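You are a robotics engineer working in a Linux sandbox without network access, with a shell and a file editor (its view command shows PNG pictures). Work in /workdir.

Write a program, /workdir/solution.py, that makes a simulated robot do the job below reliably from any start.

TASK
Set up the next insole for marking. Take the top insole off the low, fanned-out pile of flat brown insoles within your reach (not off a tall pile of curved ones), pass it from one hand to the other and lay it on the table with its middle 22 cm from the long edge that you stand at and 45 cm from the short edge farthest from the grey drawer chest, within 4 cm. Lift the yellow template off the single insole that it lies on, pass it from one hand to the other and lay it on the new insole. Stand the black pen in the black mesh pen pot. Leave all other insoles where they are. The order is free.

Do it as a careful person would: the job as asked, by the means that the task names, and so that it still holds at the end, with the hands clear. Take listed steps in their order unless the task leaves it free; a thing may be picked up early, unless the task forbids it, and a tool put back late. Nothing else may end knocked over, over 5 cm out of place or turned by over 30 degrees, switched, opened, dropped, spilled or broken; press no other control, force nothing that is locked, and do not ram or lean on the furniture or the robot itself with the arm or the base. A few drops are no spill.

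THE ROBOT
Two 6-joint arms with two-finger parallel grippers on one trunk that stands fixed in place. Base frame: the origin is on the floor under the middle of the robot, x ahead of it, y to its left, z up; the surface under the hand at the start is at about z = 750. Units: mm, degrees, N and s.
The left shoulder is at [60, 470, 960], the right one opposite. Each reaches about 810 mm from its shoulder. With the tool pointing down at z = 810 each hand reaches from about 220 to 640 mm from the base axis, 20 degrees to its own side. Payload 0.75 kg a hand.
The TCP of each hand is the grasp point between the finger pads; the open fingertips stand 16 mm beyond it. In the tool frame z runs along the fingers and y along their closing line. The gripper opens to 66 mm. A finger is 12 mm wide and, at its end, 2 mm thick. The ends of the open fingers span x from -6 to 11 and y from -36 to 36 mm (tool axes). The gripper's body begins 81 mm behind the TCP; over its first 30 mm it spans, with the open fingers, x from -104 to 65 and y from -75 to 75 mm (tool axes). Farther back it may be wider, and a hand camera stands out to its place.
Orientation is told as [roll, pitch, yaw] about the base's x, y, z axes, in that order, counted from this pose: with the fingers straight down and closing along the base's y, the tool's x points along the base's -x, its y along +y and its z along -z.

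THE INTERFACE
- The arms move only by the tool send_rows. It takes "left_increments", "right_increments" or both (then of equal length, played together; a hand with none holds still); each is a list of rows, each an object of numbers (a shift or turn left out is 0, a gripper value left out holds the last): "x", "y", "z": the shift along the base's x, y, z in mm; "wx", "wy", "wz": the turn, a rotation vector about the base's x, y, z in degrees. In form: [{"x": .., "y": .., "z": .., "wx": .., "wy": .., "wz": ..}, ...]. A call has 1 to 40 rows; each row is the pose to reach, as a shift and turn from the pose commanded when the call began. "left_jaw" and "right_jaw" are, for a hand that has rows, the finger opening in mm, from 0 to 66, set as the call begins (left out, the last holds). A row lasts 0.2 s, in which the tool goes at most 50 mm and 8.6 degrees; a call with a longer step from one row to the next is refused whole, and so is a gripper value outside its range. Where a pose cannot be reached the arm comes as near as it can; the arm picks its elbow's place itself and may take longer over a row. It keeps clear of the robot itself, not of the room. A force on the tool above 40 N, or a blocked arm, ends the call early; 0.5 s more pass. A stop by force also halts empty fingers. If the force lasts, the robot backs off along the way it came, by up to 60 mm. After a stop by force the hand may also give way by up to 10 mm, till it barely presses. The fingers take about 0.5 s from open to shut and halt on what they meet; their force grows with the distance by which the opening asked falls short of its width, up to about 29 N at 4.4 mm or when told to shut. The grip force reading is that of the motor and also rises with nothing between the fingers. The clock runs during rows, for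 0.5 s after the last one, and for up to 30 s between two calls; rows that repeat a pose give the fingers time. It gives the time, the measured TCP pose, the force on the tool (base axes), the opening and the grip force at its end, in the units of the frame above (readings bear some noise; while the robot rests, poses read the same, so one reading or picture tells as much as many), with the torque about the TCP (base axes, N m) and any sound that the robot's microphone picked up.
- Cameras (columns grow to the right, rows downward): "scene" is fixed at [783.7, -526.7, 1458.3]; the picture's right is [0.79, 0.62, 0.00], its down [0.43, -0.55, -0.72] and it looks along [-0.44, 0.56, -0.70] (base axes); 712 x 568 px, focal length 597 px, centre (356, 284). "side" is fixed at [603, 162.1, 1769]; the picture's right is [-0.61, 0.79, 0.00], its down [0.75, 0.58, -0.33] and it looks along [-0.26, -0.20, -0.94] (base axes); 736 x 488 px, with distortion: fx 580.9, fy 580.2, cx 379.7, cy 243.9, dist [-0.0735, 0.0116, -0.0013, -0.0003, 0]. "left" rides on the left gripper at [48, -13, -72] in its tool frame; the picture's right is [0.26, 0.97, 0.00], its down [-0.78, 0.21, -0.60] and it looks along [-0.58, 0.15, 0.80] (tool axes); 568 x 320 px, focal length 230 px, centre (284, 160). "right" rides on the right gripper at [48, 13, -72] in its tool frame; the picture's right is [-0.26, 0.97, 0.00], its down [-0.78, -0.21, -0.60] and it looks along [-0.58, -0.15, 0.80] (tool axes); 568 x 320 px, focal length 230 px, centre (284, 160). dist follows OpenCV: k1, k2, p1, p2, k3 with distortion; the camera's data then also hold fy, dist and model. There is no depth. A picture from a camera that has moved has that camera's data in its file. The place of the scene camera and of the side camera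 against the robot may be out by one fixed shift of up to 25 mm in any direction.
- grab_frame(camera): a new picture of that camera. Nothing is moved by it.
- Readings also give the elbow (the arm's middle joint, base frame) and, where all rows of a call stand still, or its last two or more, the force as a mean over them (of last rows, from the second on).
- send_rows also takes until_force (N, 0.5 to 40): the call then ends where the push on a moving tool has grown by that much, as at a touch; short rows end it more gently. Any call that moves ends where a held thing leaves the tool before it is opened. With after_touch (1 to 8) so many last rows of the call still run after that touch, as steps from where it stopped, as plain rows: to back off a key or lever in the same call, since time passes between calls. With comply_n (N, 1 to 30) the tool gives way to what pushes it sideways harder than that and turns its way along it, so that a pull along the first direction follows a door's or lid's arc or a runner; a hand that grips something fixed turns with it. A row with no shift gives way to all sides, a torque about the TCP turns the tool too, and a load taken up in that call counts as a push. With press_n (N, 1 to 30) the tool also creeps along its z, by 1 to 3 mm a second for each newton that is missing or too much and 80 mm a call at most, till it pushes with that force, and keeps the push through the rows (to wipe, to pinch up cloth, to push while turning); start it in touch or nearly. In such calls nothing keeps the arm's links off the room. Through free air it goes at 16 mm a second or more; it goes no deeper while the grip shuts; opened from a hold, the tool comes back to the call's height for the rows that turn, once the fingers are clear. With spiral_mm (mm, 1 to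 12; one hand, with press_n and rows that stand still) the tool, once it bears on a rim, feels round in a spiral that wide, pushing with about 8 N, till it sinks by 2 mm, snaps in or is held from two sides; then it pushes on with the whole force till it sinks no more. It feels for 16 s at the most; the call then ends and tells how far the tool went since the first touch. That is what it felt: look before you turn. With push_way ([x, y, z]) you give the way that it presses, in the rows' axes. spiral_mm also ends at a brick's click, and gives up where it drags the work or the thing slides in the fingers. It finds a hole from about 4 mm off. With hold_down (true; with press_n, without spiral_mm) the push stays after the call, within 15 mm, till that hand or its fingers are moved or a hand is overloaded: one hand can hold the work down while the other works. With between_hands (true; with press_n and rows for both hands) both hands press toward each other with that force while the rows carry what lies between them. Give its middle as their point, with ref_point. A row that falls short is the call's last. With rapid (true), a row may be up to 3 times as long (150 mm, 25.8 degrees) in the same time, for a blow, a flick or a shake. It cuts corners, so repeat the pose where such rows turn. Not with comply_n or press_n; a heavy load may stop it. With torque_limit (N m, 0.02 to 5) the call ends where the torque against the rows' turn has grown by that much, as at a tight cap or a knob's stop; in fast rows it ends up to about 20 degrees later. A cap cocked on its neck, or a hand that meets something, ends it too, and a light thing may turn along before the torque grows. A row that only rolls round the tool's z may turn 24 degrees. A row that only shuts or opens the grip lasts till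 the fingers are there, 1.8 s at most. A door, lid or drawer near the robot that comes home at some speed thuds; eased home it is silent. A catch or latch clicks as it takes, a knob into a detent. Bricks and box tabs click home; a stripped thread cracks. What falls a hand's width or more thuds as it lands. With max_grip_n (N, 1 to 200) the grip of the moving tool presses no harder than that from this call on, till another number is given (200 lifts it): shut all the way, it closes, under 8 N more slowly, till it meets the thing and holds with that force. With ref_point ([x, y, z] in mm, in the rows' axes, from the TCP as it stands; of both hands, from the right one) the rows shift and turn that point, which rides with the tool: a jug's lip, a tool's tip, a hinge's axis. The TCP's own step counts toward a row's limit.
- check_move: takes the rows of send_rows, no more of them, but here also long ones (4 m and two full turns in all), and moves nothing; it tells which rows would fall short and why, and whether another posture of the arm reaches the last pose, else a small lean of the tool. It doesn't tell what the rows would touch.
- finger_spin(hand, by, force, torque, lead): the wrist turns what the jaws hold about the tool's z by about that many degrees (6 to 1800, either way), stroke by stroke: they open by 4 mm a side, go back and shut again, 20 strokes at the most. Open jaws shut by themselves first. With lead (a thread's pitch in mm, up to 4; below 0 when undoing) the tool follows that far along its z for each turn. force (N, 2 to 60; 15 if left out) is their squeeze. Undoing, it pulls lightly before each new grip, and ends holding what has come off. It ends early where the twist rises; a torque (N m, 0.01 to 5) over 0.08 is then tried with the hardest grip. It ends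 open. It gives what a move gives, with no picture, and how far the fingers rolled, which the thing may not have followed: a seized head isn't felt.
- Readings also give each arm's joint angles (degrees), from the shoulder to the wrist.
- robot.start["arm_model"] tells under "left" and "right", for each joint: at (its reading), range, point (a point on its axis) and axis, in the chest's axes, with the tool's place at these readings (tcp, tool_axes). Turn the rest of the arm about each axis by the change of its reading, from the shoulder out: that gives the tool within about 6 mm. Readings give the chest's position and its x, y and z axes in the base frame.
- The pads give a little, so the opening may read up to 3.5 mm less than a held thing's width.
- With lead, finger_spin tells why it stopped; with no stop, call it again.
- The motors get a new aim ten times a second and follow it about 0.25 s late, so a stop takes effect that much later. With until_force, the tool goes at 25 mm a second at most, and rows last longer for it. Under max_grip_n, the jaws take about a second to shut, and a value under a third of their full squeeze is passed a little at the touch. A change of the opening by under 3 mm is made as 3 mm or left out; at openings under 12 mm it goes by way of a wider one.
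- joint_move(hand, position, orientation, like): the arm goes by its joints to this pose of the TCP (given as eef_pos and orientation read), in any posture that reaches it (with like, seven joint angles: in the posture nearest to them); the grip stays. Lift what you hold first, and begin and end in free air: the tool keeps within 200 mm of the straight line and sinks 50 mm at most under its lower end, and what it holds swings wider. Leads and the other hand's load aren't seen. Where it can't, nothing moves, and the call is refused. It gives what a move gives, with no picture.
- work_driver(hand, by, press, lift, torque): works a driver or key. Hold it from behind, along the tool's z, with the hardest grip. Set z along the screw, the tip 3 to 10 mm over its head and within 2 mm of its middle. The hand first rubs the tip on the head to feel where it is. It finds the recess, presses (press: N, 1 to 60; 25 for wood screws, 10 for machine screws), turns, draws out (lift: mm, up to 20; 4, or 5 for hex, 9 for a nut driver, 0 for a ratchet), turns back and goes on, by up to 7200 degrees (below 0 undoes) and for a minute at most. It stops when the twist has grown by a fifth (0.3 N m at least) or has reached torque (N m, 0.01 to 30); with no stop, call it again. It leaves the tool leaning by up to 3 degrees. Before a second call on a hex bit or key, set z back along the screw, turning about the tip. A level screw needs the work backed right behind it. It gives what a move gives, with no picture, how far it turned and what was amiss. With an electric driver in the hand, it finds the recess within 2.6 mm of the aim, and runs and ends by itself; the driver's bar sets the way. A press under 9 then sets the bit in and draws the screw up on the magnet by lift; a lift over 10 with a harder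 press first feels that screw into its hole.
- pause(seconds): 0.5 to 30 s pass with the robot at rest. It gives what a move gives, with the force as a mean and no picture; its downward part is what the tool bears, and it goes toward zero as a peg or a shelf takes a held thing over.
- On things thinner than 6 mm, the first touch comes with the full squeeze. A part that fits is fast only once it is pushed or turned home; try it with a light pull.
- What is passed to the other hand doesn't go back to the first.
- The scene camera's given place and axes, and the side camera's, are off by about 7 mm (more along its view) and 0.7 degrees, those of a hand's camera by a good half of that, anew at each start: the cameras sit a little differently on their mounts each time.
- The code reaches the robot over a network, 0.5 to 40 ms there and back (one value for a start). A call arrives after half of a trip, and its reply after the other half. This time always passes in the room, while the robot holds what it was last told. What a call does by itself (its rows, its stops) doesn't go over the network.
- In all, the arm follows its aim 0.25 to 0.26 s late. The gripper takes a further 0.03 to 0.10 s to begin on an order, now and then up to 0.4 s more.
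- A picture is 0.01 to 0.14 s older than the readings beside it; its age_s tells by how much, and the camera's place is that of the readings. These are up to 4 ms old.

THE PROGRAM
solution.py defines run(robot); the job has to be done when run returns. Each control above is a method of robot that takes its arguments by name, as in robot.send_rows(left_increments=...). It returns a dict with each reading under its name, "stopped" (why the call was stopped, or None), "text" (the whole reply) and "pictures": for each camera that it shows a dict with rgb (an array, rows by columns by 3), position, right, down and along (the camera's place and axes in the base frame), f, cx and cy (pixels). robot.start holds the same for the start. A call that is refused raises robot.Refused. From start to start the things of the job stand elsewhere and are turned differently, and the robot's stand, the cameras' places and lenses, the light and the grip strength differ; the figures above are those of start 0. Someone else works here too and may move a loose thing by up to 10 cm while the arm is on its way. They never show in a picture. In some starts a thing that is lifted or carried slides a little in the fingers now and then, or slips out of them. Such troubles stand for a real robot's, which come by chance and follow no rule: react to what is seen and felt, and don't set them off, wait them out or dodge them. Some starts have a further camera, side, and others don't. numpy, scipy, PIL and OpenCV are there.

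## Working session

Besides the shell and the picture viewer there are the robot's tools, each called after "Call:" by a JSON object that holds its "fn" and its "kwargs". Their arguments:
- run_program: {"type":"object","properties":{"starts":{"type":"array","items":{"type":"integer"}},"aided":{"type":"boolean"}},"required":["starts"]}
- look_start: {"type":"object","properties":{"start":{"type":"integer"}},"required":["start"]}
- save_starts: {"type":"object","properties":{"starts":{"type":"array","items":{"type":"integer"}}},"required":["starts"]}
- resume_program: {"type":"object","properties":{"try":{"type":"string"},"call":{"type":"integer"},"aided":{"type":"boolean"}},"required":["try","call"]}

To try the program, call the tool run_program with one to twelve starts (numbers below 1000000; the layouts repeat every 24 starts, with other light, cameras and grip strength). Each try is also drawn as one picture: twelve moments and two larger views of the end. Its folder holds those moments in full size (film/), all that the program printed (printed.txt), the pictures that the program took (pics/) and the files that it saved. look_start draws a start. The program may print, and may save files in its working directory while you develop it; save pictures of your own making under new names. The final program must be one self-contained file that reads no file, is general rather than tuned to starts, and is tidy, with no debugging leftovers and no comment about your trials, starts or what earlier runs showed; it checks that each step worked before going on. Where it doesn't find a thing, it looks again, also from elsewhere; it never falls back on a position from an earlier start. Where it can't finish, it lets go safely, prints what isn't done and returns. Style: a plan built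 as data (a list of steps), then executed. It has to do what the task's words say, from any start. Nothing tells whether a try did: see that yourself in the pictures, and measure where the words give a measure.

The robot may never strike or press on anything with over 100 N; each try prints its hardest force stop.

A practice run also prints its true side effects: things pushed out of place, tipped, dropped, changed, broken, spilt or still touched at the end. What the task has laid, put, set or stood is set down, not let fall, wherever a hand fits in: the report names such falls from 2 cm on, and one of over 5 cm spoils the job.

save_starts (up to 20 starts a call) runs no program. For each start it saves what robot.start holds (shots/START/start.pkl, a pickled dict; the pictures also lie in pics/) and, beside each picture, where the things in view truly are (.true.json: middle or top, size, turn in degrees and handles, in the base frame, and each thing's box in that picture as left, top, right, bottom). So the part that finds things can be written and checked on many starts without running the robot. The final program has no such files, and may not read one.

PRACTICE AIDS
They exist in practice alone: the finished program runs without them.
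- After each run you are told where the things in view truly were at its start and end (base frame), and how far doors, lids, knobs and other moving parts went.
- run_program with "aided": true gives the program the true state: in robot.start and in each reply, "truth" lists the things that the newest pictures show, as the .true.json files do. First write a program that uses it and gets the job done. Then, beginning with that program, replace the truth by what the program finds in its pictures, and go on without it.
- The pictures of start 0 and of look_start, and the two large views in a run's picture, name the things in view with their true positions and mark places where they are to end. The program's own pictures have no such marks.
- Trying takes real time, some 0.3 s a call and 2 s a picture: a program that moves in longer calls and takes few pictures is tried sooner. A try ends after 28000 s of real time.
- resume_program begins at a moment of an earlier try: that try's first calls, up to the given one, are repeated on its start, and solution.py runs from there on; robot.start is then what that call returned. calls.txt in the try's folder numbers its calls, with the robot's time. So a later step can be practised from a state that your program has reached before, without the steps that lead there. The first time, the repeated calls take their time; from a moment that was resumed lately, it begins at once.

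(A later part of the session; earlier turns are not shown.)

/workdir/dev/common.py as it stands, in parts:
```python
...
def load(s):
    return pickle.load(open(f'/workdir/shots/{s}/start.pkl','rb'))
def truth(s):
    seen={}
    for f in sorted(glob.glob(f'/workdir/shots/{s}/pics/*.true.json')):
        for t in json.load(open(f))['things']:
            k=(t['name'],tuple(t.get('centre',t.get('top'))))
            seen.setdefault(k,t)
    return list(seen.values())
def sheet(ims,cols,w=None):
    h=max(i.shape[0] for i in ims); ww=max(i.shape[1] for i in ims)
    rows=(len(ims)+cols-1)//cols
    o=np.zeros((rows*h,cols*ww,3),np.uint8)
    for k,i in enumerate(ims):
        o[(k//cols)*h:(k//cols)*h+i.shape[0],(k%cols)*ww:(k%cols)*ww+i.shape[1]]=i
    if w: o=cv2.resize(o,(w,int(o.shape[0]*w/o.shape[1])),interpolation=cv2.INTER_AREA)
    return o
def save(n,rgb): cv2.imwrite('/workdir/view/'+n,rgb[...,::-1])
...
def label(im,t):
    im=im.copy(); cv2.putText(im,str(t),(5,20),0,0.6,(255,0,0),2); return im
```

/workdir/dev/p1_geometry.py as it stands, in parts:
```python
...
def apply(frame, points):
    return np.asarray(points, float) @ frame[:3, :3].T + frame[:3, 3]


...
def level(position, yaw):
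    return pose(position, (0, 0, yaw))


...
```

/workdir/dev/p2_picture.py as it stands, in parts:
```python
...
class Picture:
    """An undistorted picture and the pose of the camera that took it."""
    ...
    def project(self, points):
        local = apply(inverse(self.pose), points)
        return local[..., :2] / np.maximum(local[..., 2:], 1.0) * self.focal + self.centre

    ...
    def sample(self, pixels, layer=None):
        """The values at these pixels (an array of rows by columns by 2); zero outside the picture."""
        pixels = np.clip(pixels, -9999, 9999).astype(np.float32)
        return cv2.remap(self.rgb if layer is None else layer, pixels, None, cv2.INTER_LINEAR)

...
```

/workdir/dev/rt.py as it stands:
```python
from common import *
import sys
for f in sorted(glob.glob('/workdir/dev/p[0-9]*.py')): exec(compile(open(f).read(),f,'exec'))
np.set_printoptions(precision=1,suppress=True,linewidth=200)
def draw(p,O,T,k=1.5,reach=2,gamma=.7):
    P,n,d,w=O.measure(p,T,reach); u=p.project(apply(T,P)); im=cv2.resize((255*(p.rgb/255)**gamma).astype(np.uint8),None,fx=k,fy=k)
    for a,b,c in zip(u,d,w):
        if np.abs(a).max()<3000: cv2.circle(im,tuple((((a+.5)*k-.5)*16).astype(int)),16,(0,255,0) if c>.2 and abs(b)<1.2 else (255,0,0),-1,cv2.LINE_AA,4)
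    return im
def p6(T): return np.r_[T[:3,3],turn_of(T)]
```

Call:
{"fn": "run_program", "kwargs": {"starts": [2,7,16], "aided": true}}

```text
start 2: the program ran to its end; ended at 55 s after 45 calls; force stops 0; side effects: none; picture: runs/015_start2/film.png
truly, at the start (base frame, mm): right insole middle [410.0, 261.0, 796.0], turned 0.0 degrees; table marking spot top [500.0, -20.0, 750.0], turned -90.0 degrees; left marking template middle [315.0, 125.0, 759.0], turned -5.0 degrees; pen middle [324.0, -92.0, 755.0], turned -63.0 degrees; pen pot middle [554.0, -214.0, 799.0], turned -69.0 degrees; left insole middle [351.0, 147.0, 755.0], turned -3.0 degrees; left insole middle [410.0, 264.0, 790.0], turned 0.0 degrees; left insole middle [410.0, 269.0, 784.0], turned 0.0 degrees; left insole middle [410.0, 276.0, 778.0], turned 0.0 degrees; left insole middle [410.0, 283.0, 773.0], turned 0.0 degrees; left insole middle [410.0, 290.0, 767.0], turned 0.0 degrees; left insole middle [410.0, 297.0, 761.0], turned 0.0 degrees; left insole middle [410.0, 304.0, 756.0], turned 0.0 degrees
truly, at the end (base frame, mm): right insole middle [410.0, 261.0, 796.0], turned 0.0 degrees; table marking spot top [500.0, -20.0, 750.0], turned -90.0 degrees; left marking template middle [315.0, 125.0, 759.0], turned -5.0 degrees; pen middle [571.0, -228.0, 824.0], turned -34.0 degrees; pen pot middle [554.0, -214.0, 799.0], turned -69.0 degrees; left insole middle [410.0, 264.0, 790.0], turned 0.0 degrees; left insole middle [410.0, 269.0, 784.0], turned 0.0 degrees; left insole middle [410.0, 276.0, 778.0], turned 0.0 degrees; left insole middle [410.0, 283.0, 773.0], turned 0.0 degrees; left insole middle [410.0, 290.0, 767.0], turned 0.0 degrees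; left insole middle [410.0, 297.0, 761.0], turned 0.0 degrees; left insole middle [410.0, 304.0, 756.0], turned 0.0 degrees; left insole middle [351.0, 147.0, 755.0], turned -3.0 degrees; paper slip middle [675.0, -110.0, 751.0], its own corners [[638.0, -85.0, 750.0], [638.0, -135.0, 750.0], [712.0, -135.0, 750.0], [712.0, -85.0, 750.0]], 100% lying open; wedge insole middle [766.0, -22.0, 886.0], turned -113.0 degrees; wedge insole middle [758.0, -16.0, 879.0], turned -112.0 degrees
calls 45 pics 21 t 54.8

start 7: the program ran to its end; ended at 56 s after 45 calls; force stops 0; side effects: none; picture: runs/015_start7/film.png
truly, at the start (base frame, mm): right insole middle [510.0, 261.0, 796.0], turned 0.0 degrees; table marking spot top [600.0, -20.0, 750.0], turned -90.0 degrees; left marking template middle [415.0, 125.0, 759.0], turned -5.0 degrees; pen middle [424.0, -92.0, 755.0], turned -63.0 degrees; pen pot middle [637.0, -217.0, 799.0], turned -39.0 degrees; left insole middle [451.0, 147.0, 755.0], turned -3.0 degrees; left insole middle [510.0, 264.0, 790.0], turned 0.0 degrees; left insole middle [510.0, 269.0, 784.0], turned 0.0 degrees; left insole middle [510.0, 276.0, 778.0], turned 0.0 degrees; left insole middle [510.0, 283.0, 773.0], turned 0.0 degrees; left insole middle [510.0, 290.0, 767.0], turned 0.0 degrees; left insole middle [510.0, 297.0, 761.0], turned 0.0 degrees; left insole middle [510.0, 304.0, 756.0], turned 0.0 degrees
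truly, at the end (base frame, mm): right insole middle [510.0, 261.0, 796.0], turned 0.0 degrees; table marking spot top [600.0, -20.0, 750.0], turned -90.0 degrees; left marking template middle [415.0, 125.0, 759.0], turned -5.0 degrees; pen middle [645.0, -220.0, 816.0], turned 2.0 degrees; pen pot middle [637.0, -217.0, 799.0], turned -39.0 degrees; left insole middle [510.0, 264.0, 790.0], turned 0.0 degrees; left insole middle [510.0, 269.0, 784.0], turned 0.0 degrees; left insole middle [510.0, 276.0, 778.0], turned 0.0 degrees; left insole middle [510.0, 283.0, 773.0], turned 0.0 degrees; left insole middle [510.0, 290.0, 767.0], turned 0.0 degrees; left insole middle [510.0, 297.0, 761.0], turned 0.0 degrees; left insole middle [510.0, 304.0, 756.0], turned 0.0 degrees; left insole middle [451.0, 147.0, 755.0], turned -3.0 degrees; paper slip middle [775.0, -110.0, 751.0], its own corners [[738.0, -85.0, 750.0], [738.0, -135.0, 750.0], [812.0, -135.0, 750.0], [812.0, -85.0, 750.0]], 100% lying open; wedge insole middle [809.0, 3.0, 842.0], turned -103.0 degrees; wedge insole middle [800.0, 9.0, 835.0], turned -103.0 degrees
calls 45 pics 21 t 56.4

start 16: the program ran to its end; ended at 55 s after 45 calls; force stops 0; side effects: none; picture: runs/015_start16/film.png
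truly, at the start (base frame, mm): right insole middle [460.0, 261.0, 796.0], turned 0.0 degrees; table marking spot top [550.0, -20.0, 750.0], turned -90.0 degrees; left marking template middle [365.0, 125.0, 759.0], turned -5.0 degrees; pen middle [374.0, -92.0, 755.0], turned -63.0 degrees; pen pot middle [537.0, -261.0, 799.0], turned 174.0 degrees; left insole middle [401.0, 147.0, 755.0], turned -3.0 degrees; left insole middle [460.0, 264.0, 790.0], turned 0.0 degrees; left insole middle [460.0, 269.0, 784.0], turned 0.0 degrees; left insole middle [460.0, 276.0, 778.0], turned 0.0 degrees; left insole middle [460.0, 283.0, 773.0], turned 0.0 degrees; left insole middle [460.0, 290.0, 767.0], turned 0.0 degrees; left insole middle [460.0, 297.0, 761.0], turned 0.0 degrees; left insole middle [460.0, 304.0, 756.0], turned 0.0 degrees
truly, at the end (base frame, mm): right insole middle [460.0, 261.0, 796.0], turned 0.0 degrees; table marking spot top [550.0, -20.0, 750.0], turned -90.0 degrees; left marking template middle [365.0, 125.0, 759.0], turned -5.0 degrees; pen middle [537.0, -270.0, 816.0], turned -60.0 degrees; pen pot middle [537.0, -261.0, 799.0], turned 174.0 degrees; left insole middle [460.0, 264.0, 790.0], turned 0.0 degrees; left insole middle [460.0, 269.0, 784.0], turned 0.0 degrees; left insole middle [460.0, 276.0, 778.0], turned 0.0 degrees; left insole middle [460.0, 283.0, 773.0], turned 0.0 degrees; left insole middle [460.0, 290.0, 767.0], turned 0.0 degrees; left insole middle [460.0, 297.0, 761.0], turned 0.0 degrees; left insole middle [460.0, 304.0, 756.0], turned 0.0 degrees; left insole middle [401.0, 147.0, 755.0], turned -3.0 degrees; paper slip middle [725.0, -110.0, 751.0], its own corners [[688.0, -85.0, 750.0], [688.0, -135.0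, 750.0], [762.0, -135.0, 750.0], [762.0, -85.0, 750.0]], 100% lying open
calls 45 pics 21 t 54.5
```

```bash
cd /workdir/dev; grep -v "r move.*op 6" ../runs/015_start2/log.txt | cut -c1-190; grep -E "step|jaw|truth" ../runs/015_start7/log.txt | cut -c1-150; cat > showv.py <<'E'
from rt import *
run=sorted(glob.glob(f'/workdir/runs/{sys.argv[1]}*'))[0]; F,M,PICS=pickle.load(open(run+'/fits.pkl','rb'))
want=[int(a) for a in sys.argv[2:]] or list(PICS); ims=[]
for n in want:
    im=PICS[n]['rgb']; im=im[::-1,::-1] if im.shape[0]==320 else cv2.resize(im,None,fx=320/im.shape[0],fy=320/im.shape[0],interpolation=cv2.INTER_AREA)
    ims.append(label(np.ascontiguousarray(im),n))
save('z.png',sheet(ims,4 if len(ims)>12 else 3,2000 if len(ims)>12 else None))
E
python3 showv.py 015_start2
```

```text
[1 t=3] l move 236 -> [ 334.5  300.  1016.     0.    -0.     0. ] err [-2.7  2.7  1.6 -0.5  0.4  0.3] F [11.6, -7.8, 5.0] op 66.0
[3 t=5]   truth p(324,-92,755 y-63 t0) p(554,-214,799 y-69 t0)
[5 t=8] cal True
[14 t=18] r move 27 -> [ 347.5 -138.1  781.6   15.3   -9.4  116.2] err [-0.8 -2.  -1.3  0.   0.1 -0.1] F [3.3, 2.5, 5.4] op 36.0
[16 t=21] r move 22 -> [ 347.5 -138.1  758.6   15.3   -9.4  116.2] err [ 0.3  0.5 10.5  0.7 -0.2 -0.2] F [-15.0, -17.8, 25.8] op 33.9
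[18 t=22] r move 0 -> [ 347.8 -137.6  769.5   15.6  -10.1  116. ] err [-0.1  0.2  0.1  0.   0.1 -0.1] F [-4.1, -4.3, -5.6] op 36.0
[19 t=24] r jaw 0 -> 8.1 32.9 moved [ 0.2  1.   1.1  0.1 -0.2  0. ]
[20 t=24]   truth p(329,-89,756 y-68 t0) p(554,-214,799 y-69 t0)
[21 t=26] r move 30 -> [ 347.8 -136.2  800.3   15.7  -10.2  115.9] err [-1.6 -1.6 -4.6 -0.4  0.3 -0.1] F [-1.9, -1.4, -10.0] op 8.1
[22 t=26]   truth p(327,-90,781 y-68 t0) p(554,-214,799 y-69 t0)
[23 t=28] r move 130 -> [ 346.1 -137.4  925.8   15.7   -9.5  115.8] err [ 3.1  1.5 -0.9  0.   0.  -0.1] F [-0.5, -1.3, -9.5] op 8.1
[24 t=28]   truth p(329,-87,910 y-68 t0) p(554,-214,799 y-69 t0)
[25 t=33] r move 232 -> [ 551.6 -213.5 1006.   -90.8   10.   142.6] err [ 2.7  3.9  3.1 -0.3  2.3  2.4] F [0.0, 0.7, 6.2] op 8.1
[26 t=33]   truth p(558,-212,951 y-26 t78) p(554,-214,799 y-69 t0)
[28 t=36] r move 48 -> [ 551.6 -213.5  961.   -90.8   10.   142.6] err [ 2.1 -1.5  0.6  0.  -0.2 -0.1] F [3.9, 0.4, 5.7] op 8.1
[29 t=36]   truth p(561,-218,904 y-36 t80) p(554,-214,799 y-69 t0)
[30 t=38] r move 70 -> [ 551.6 -213.5  891.   -90.8   10.   142.6] err [-0.8 -2.1  1.3  0.  -0.4  0.2] F [2.2, 1.7, 5.5] op 8.1
[31 t=38]   truth p(558,-220,835 y-37 t81) p(554,-214,799 y-69 t0)
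[32 t=39] step [ 550.5 -215.9  887.7  -91.2    9.8  142.3] [1.3, -0.9, 5.9]
[33 t=40] step [ 550.6 -215.7  885.   -91.5    9.8  142.5] [-1.3, -2.7, 8.0]
[34 t=41] step [ 551.3 -215.5  884.6  -92.1    9.7  142. ] [-0.6, -1.1, 8.9]
[35 t=42] step [ 552.  -215.1  884.3  -92.8    9.8  141.9] [-5.4, -6.8, 12.1]
[36 t=42]   truth p(559,-220,828 y-33 t80) p(554,-214,799 y-69 t0)
[37 t=44] r jaw 45 -> 45.1 0.1 moved [-1.3 -1.6 -9.1 -0.1  0.9 -0.3]
[38 t=44]   truth p(571,-228,824 y-34 t70) p(554,-214,799 y-69 t0)
[39 t=47] r move 60 -> [ 496.9 -204.1  899.5  -91.5   10.4  142.5] err [-2.2 -3.5 -4.8 -0.6  0.6 -0. ] F [11.7, 10.7, -8.3] op 45.1
[41 t=49] r move 100 -> [ 494.1 -207.3  994.5  -91.    11.3  143.3] err [ 0.1 -1.6 -2.8 -0.4  0.2  0. ] F [0.8, -1.8, -9.3] op 45.1
[43 t=55] r move 95 -> [ 518.3 -299.9  986.     0.    -0.    67.4] err [ 2.  -0.9  4.4 -1.7  1.7 -1.3] F [-22.9, -7.7, -7.5] op 45.1
[3 t=5]   truth p(424,-92,755 y-63 t0) p(637,-217,799 y-39 t0)
[19 t=25] r jaw 0 -> 8.1 33.4 moved [ 1.3  1.1  0.2  0.5 -0.5 -0.1]
[20 t=25]   truth p(424,-92,755 y-60 t1) p(637,-217,799 y-39 t0)
[22 t=27]   truth p(421,-93,780 y-60 t0) p(637,-217,799 y-39 t0)
[24 t=29]   truth p(424,-93,910 y-60 t0) p(637,-217,799 y-39 t0)
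[26 t=34]   truth p(642,-217,959 y2 t79) p(637,-217,799 y-39 t0)
[29 t=36]   truth p(642,-222,916 y-1 t81) p(637,-217,799 y-39 t0)
[31 t=39]   truth p(637,-221,842 y2 t81) p(637,-217,799 y-39 t0)
[32 t=40] step [ 631.2 -219.4  885.8  -89.1   13.   140.3] [1.1, 0.4, 4.9]
[33 t=41] step [ 631.1 -219.5  881.8  -89.1   13.1  140.2] [-1.0, 0.7, 4.8]
[34 t=42] step [ 630.3 -219.3  876.8  -88.7   13.3  140.6] [-6.0, -5.1, 4.2]
[35 t=43] step [ 630.9 -218.6  875.7  -89.2   13.1  140.5] [-4.6, -3.8, 6.9]
[36 t=43]   truth p(637,-220,828 y4 t81) p(637,-217,799 y-39 t0)
[37 t=46] r jaw 45 -> 45.1 0.1 moved [-1.1 -0.9 -5.   0.1  0.3 -0. ]
[38 t=46]   truth p(645,-220,816 y2 t57) p(637,-217,799 y-39 t0)
```

View /workdir/view/z.png

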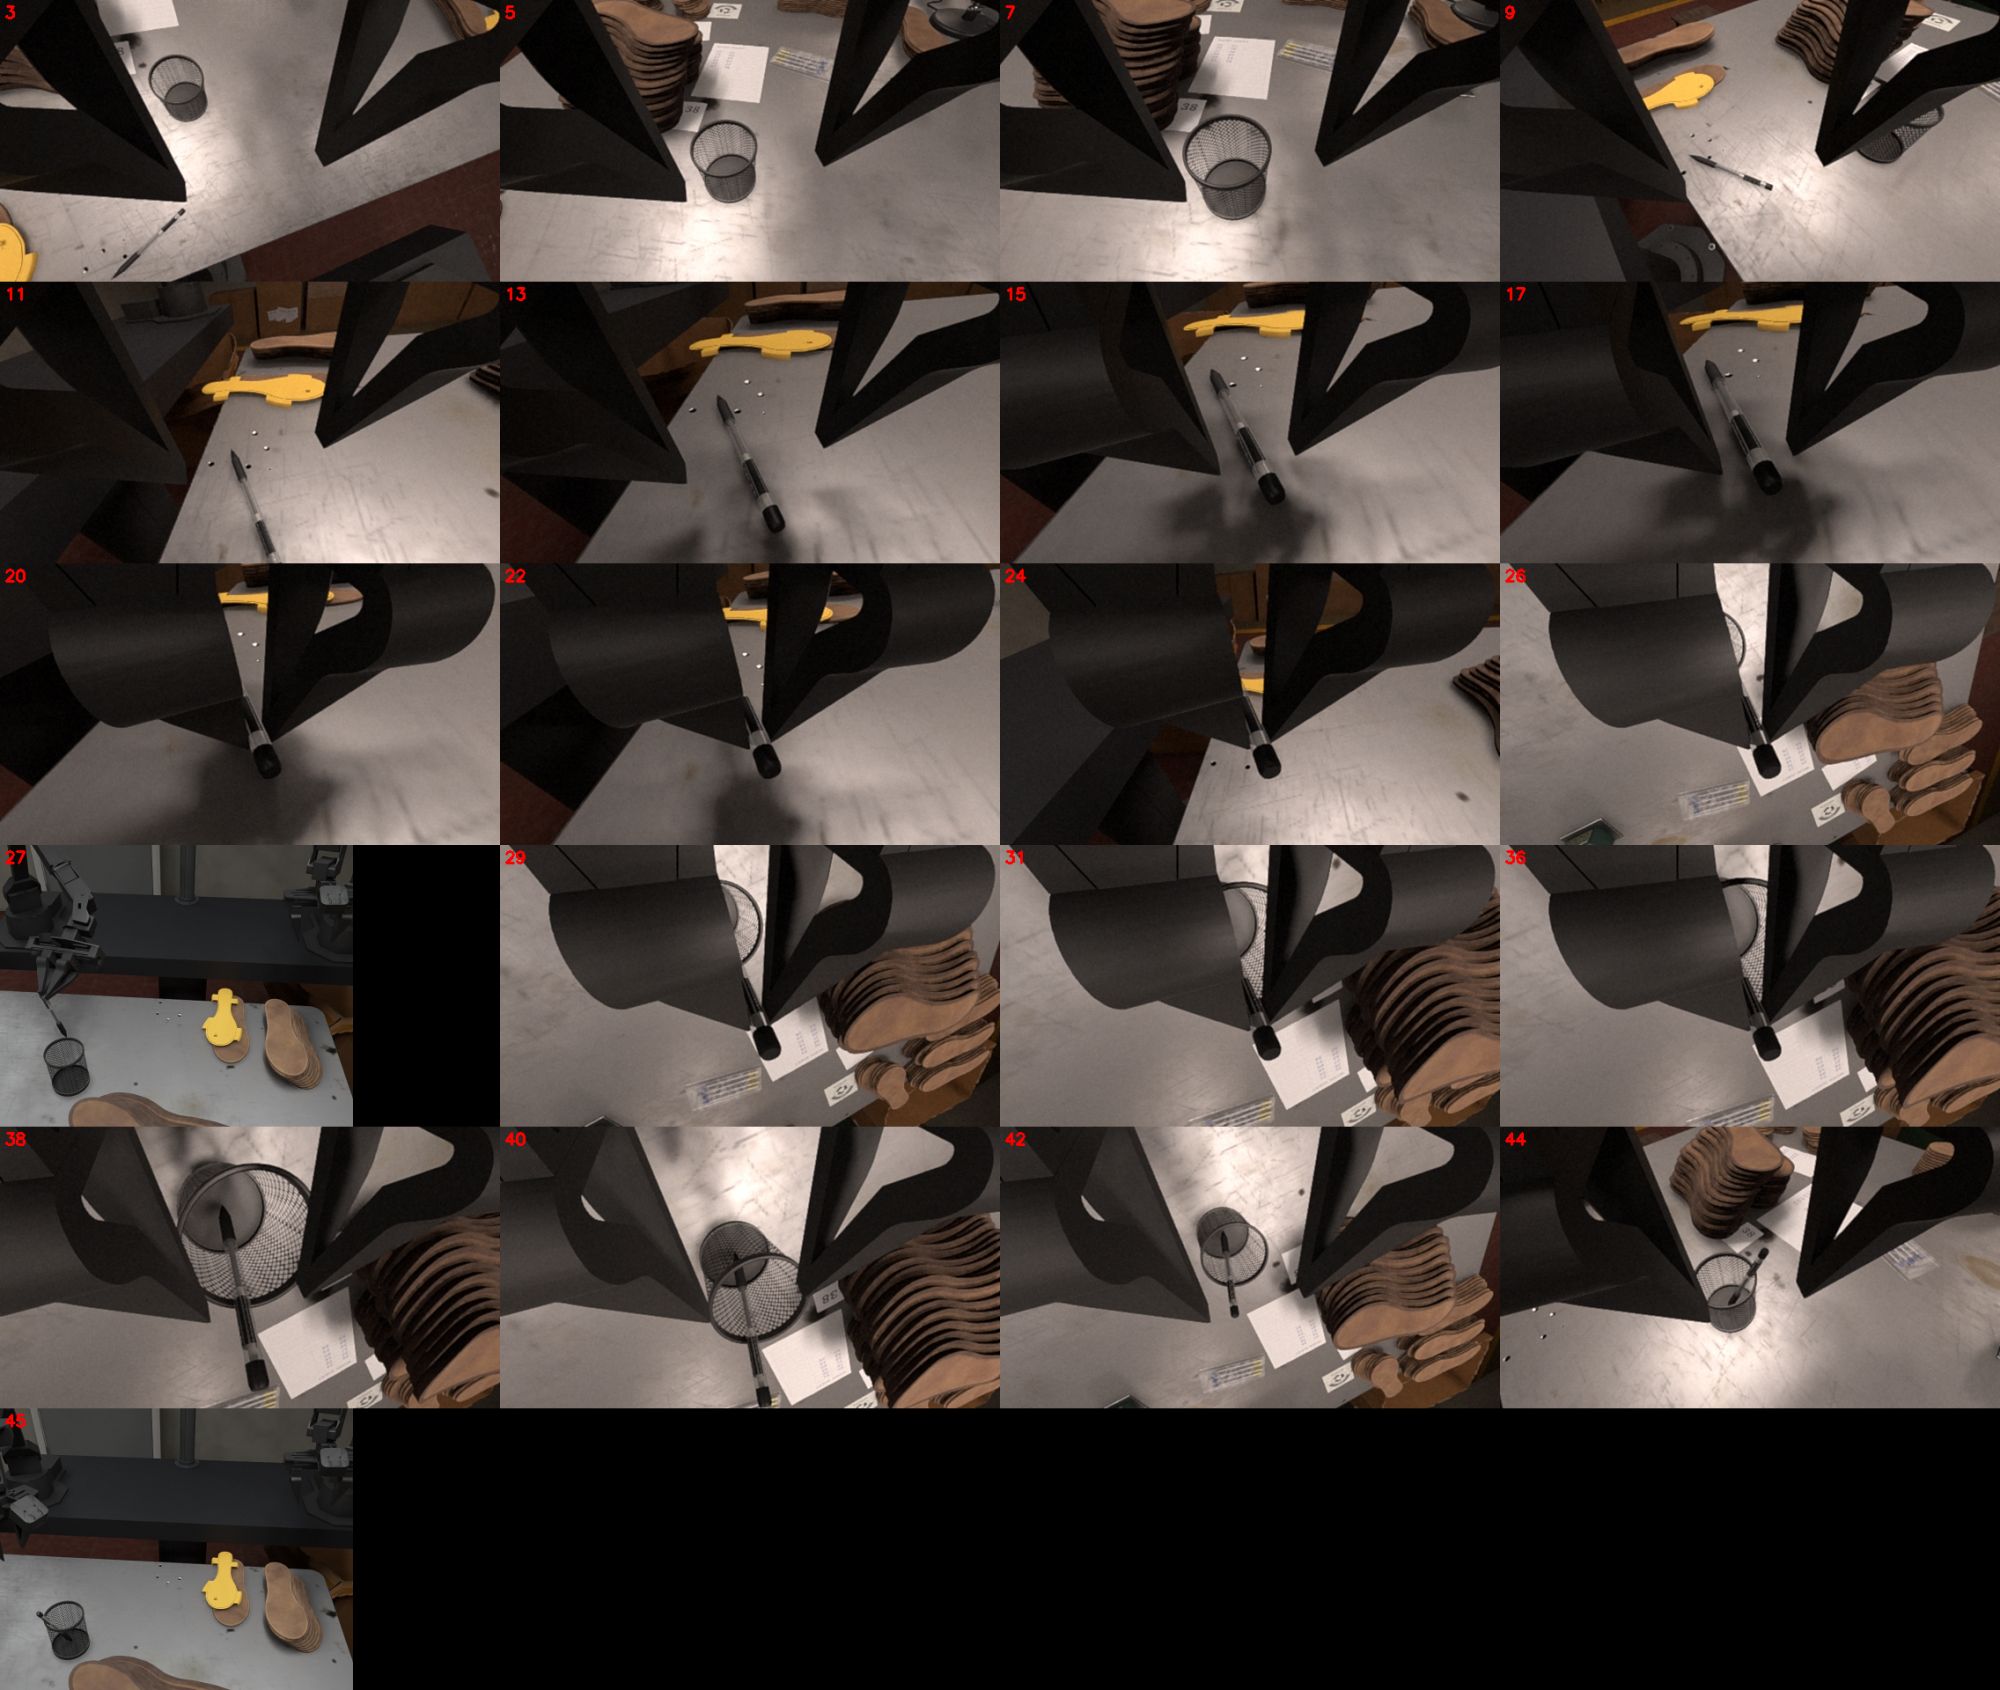

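```bash
cd /workdir/dev; cat > z1.py <<'E'
from rt import *
ims=[]
for r in ('015_start2','015_start7','015_start16'):
    F,M,PICS=pickle.load(open(f'/workdir/runs/{r}/fits.pkl','rb'))
    for name,num,raw,P,us,g,T,q,tr in F:
        p=Picture(raw); p.pose=P
        if num in (5,7,9,11):
            c=np.array(tr['pen pot' if num<8 else 'pen']['centre']); u=p.project(c).astype(int)
            h=55 if num in(5,9) else 80
            im=np.pad(raw['rgb'],((200,200),(200,200),(0,0)))[u[1]+200-h:u[1]+200+h,u[0]+200-h:u[0]+200+h][::-1,::-1]
            ims.append(cv2.resize(im,(440,440),interpolation=cv2.INTER_CUBIC))
save('z.png',sheet(ims,4))
E
python3 z1.py
```

```text
(no output)
```

View /workdir/view/z.png

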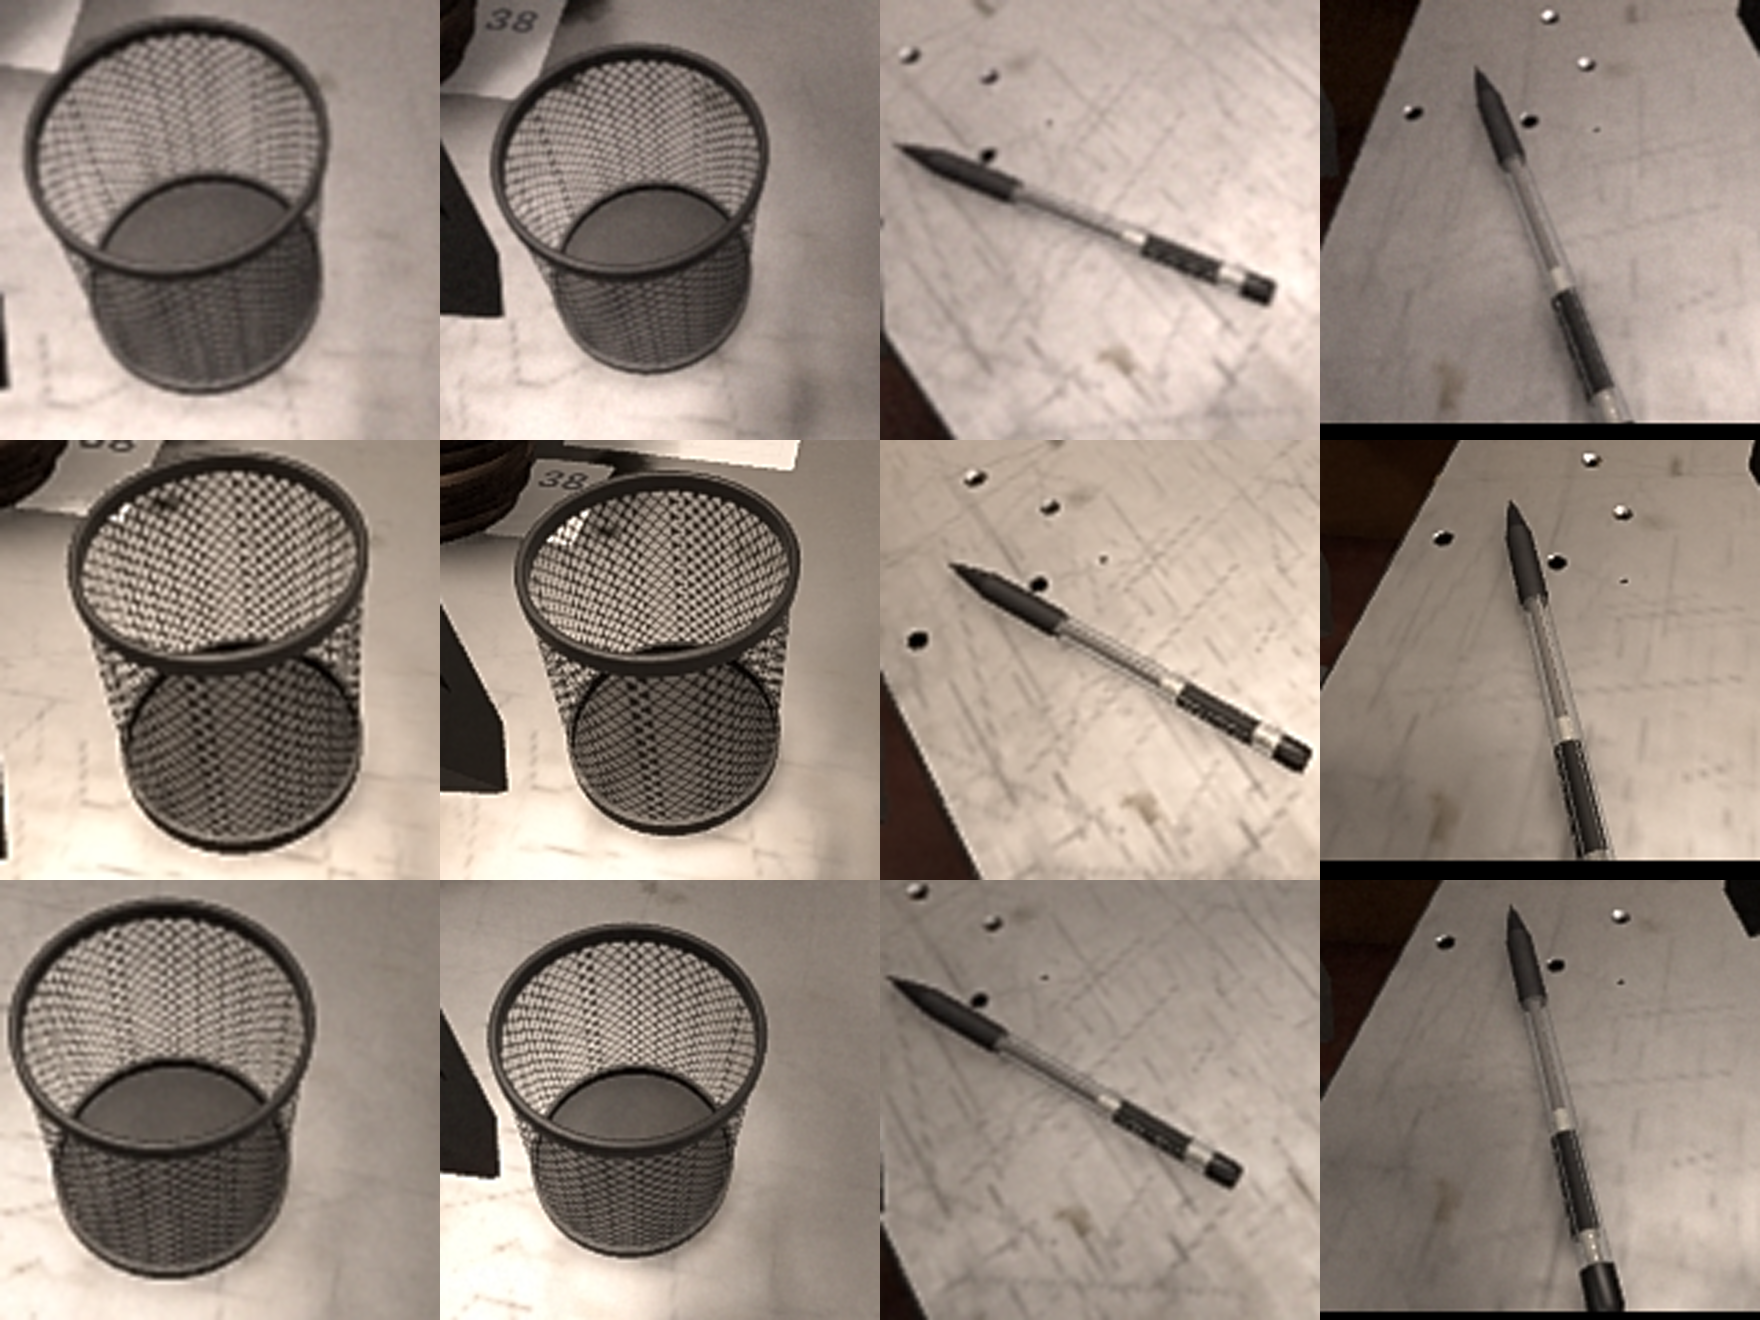

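```bash
cd /workdir/dev; cat > z2.py <<'E'
from rt import *
ims=[]
for r in ('015_start2','015_start7','015_start16'):
    F,M,PICS=pickle.load(open(f'/workdir/runs/{r}/fits.pkl','rb'))
    for name,num,raw,P,us,g,T,q,tr in F:
        p=Picture(raw); p.pose=P
        if num in (9,13):
            if num==9: Pn=level(tr['pen']['centre'],117)
            X,Y=np.meshgrid(np.arange(-100,100,.2),np.arange(25,-25,-.2)); 
            im=p.sample(p.project(apply(Pn,np.stack([X,Y,0*X],-1)))).astype(np.uint8)
            for k in range(0,1000,50): im[:8 if k%250 else 20,k]=(255,0,0)
            ims.append(im)
for s in (0,3,9,11):
  for c in ('scene','side'):
    d=load(s)['pictures']
    if c in d and len(ims)<12:
        p=Picture(d[c]); t=[t for t in truth(s) if t['name']=='pen'][0]; Pn=level(t['centre'],117)
        ims.append(p.sample(p.project(apply(Pn,np.stack([X,Y,0*X],-1)))).astype(np.uint8))
save('z.png',sheet(ims,2))
E
python3 z2.py
```

```text
(no output)
```

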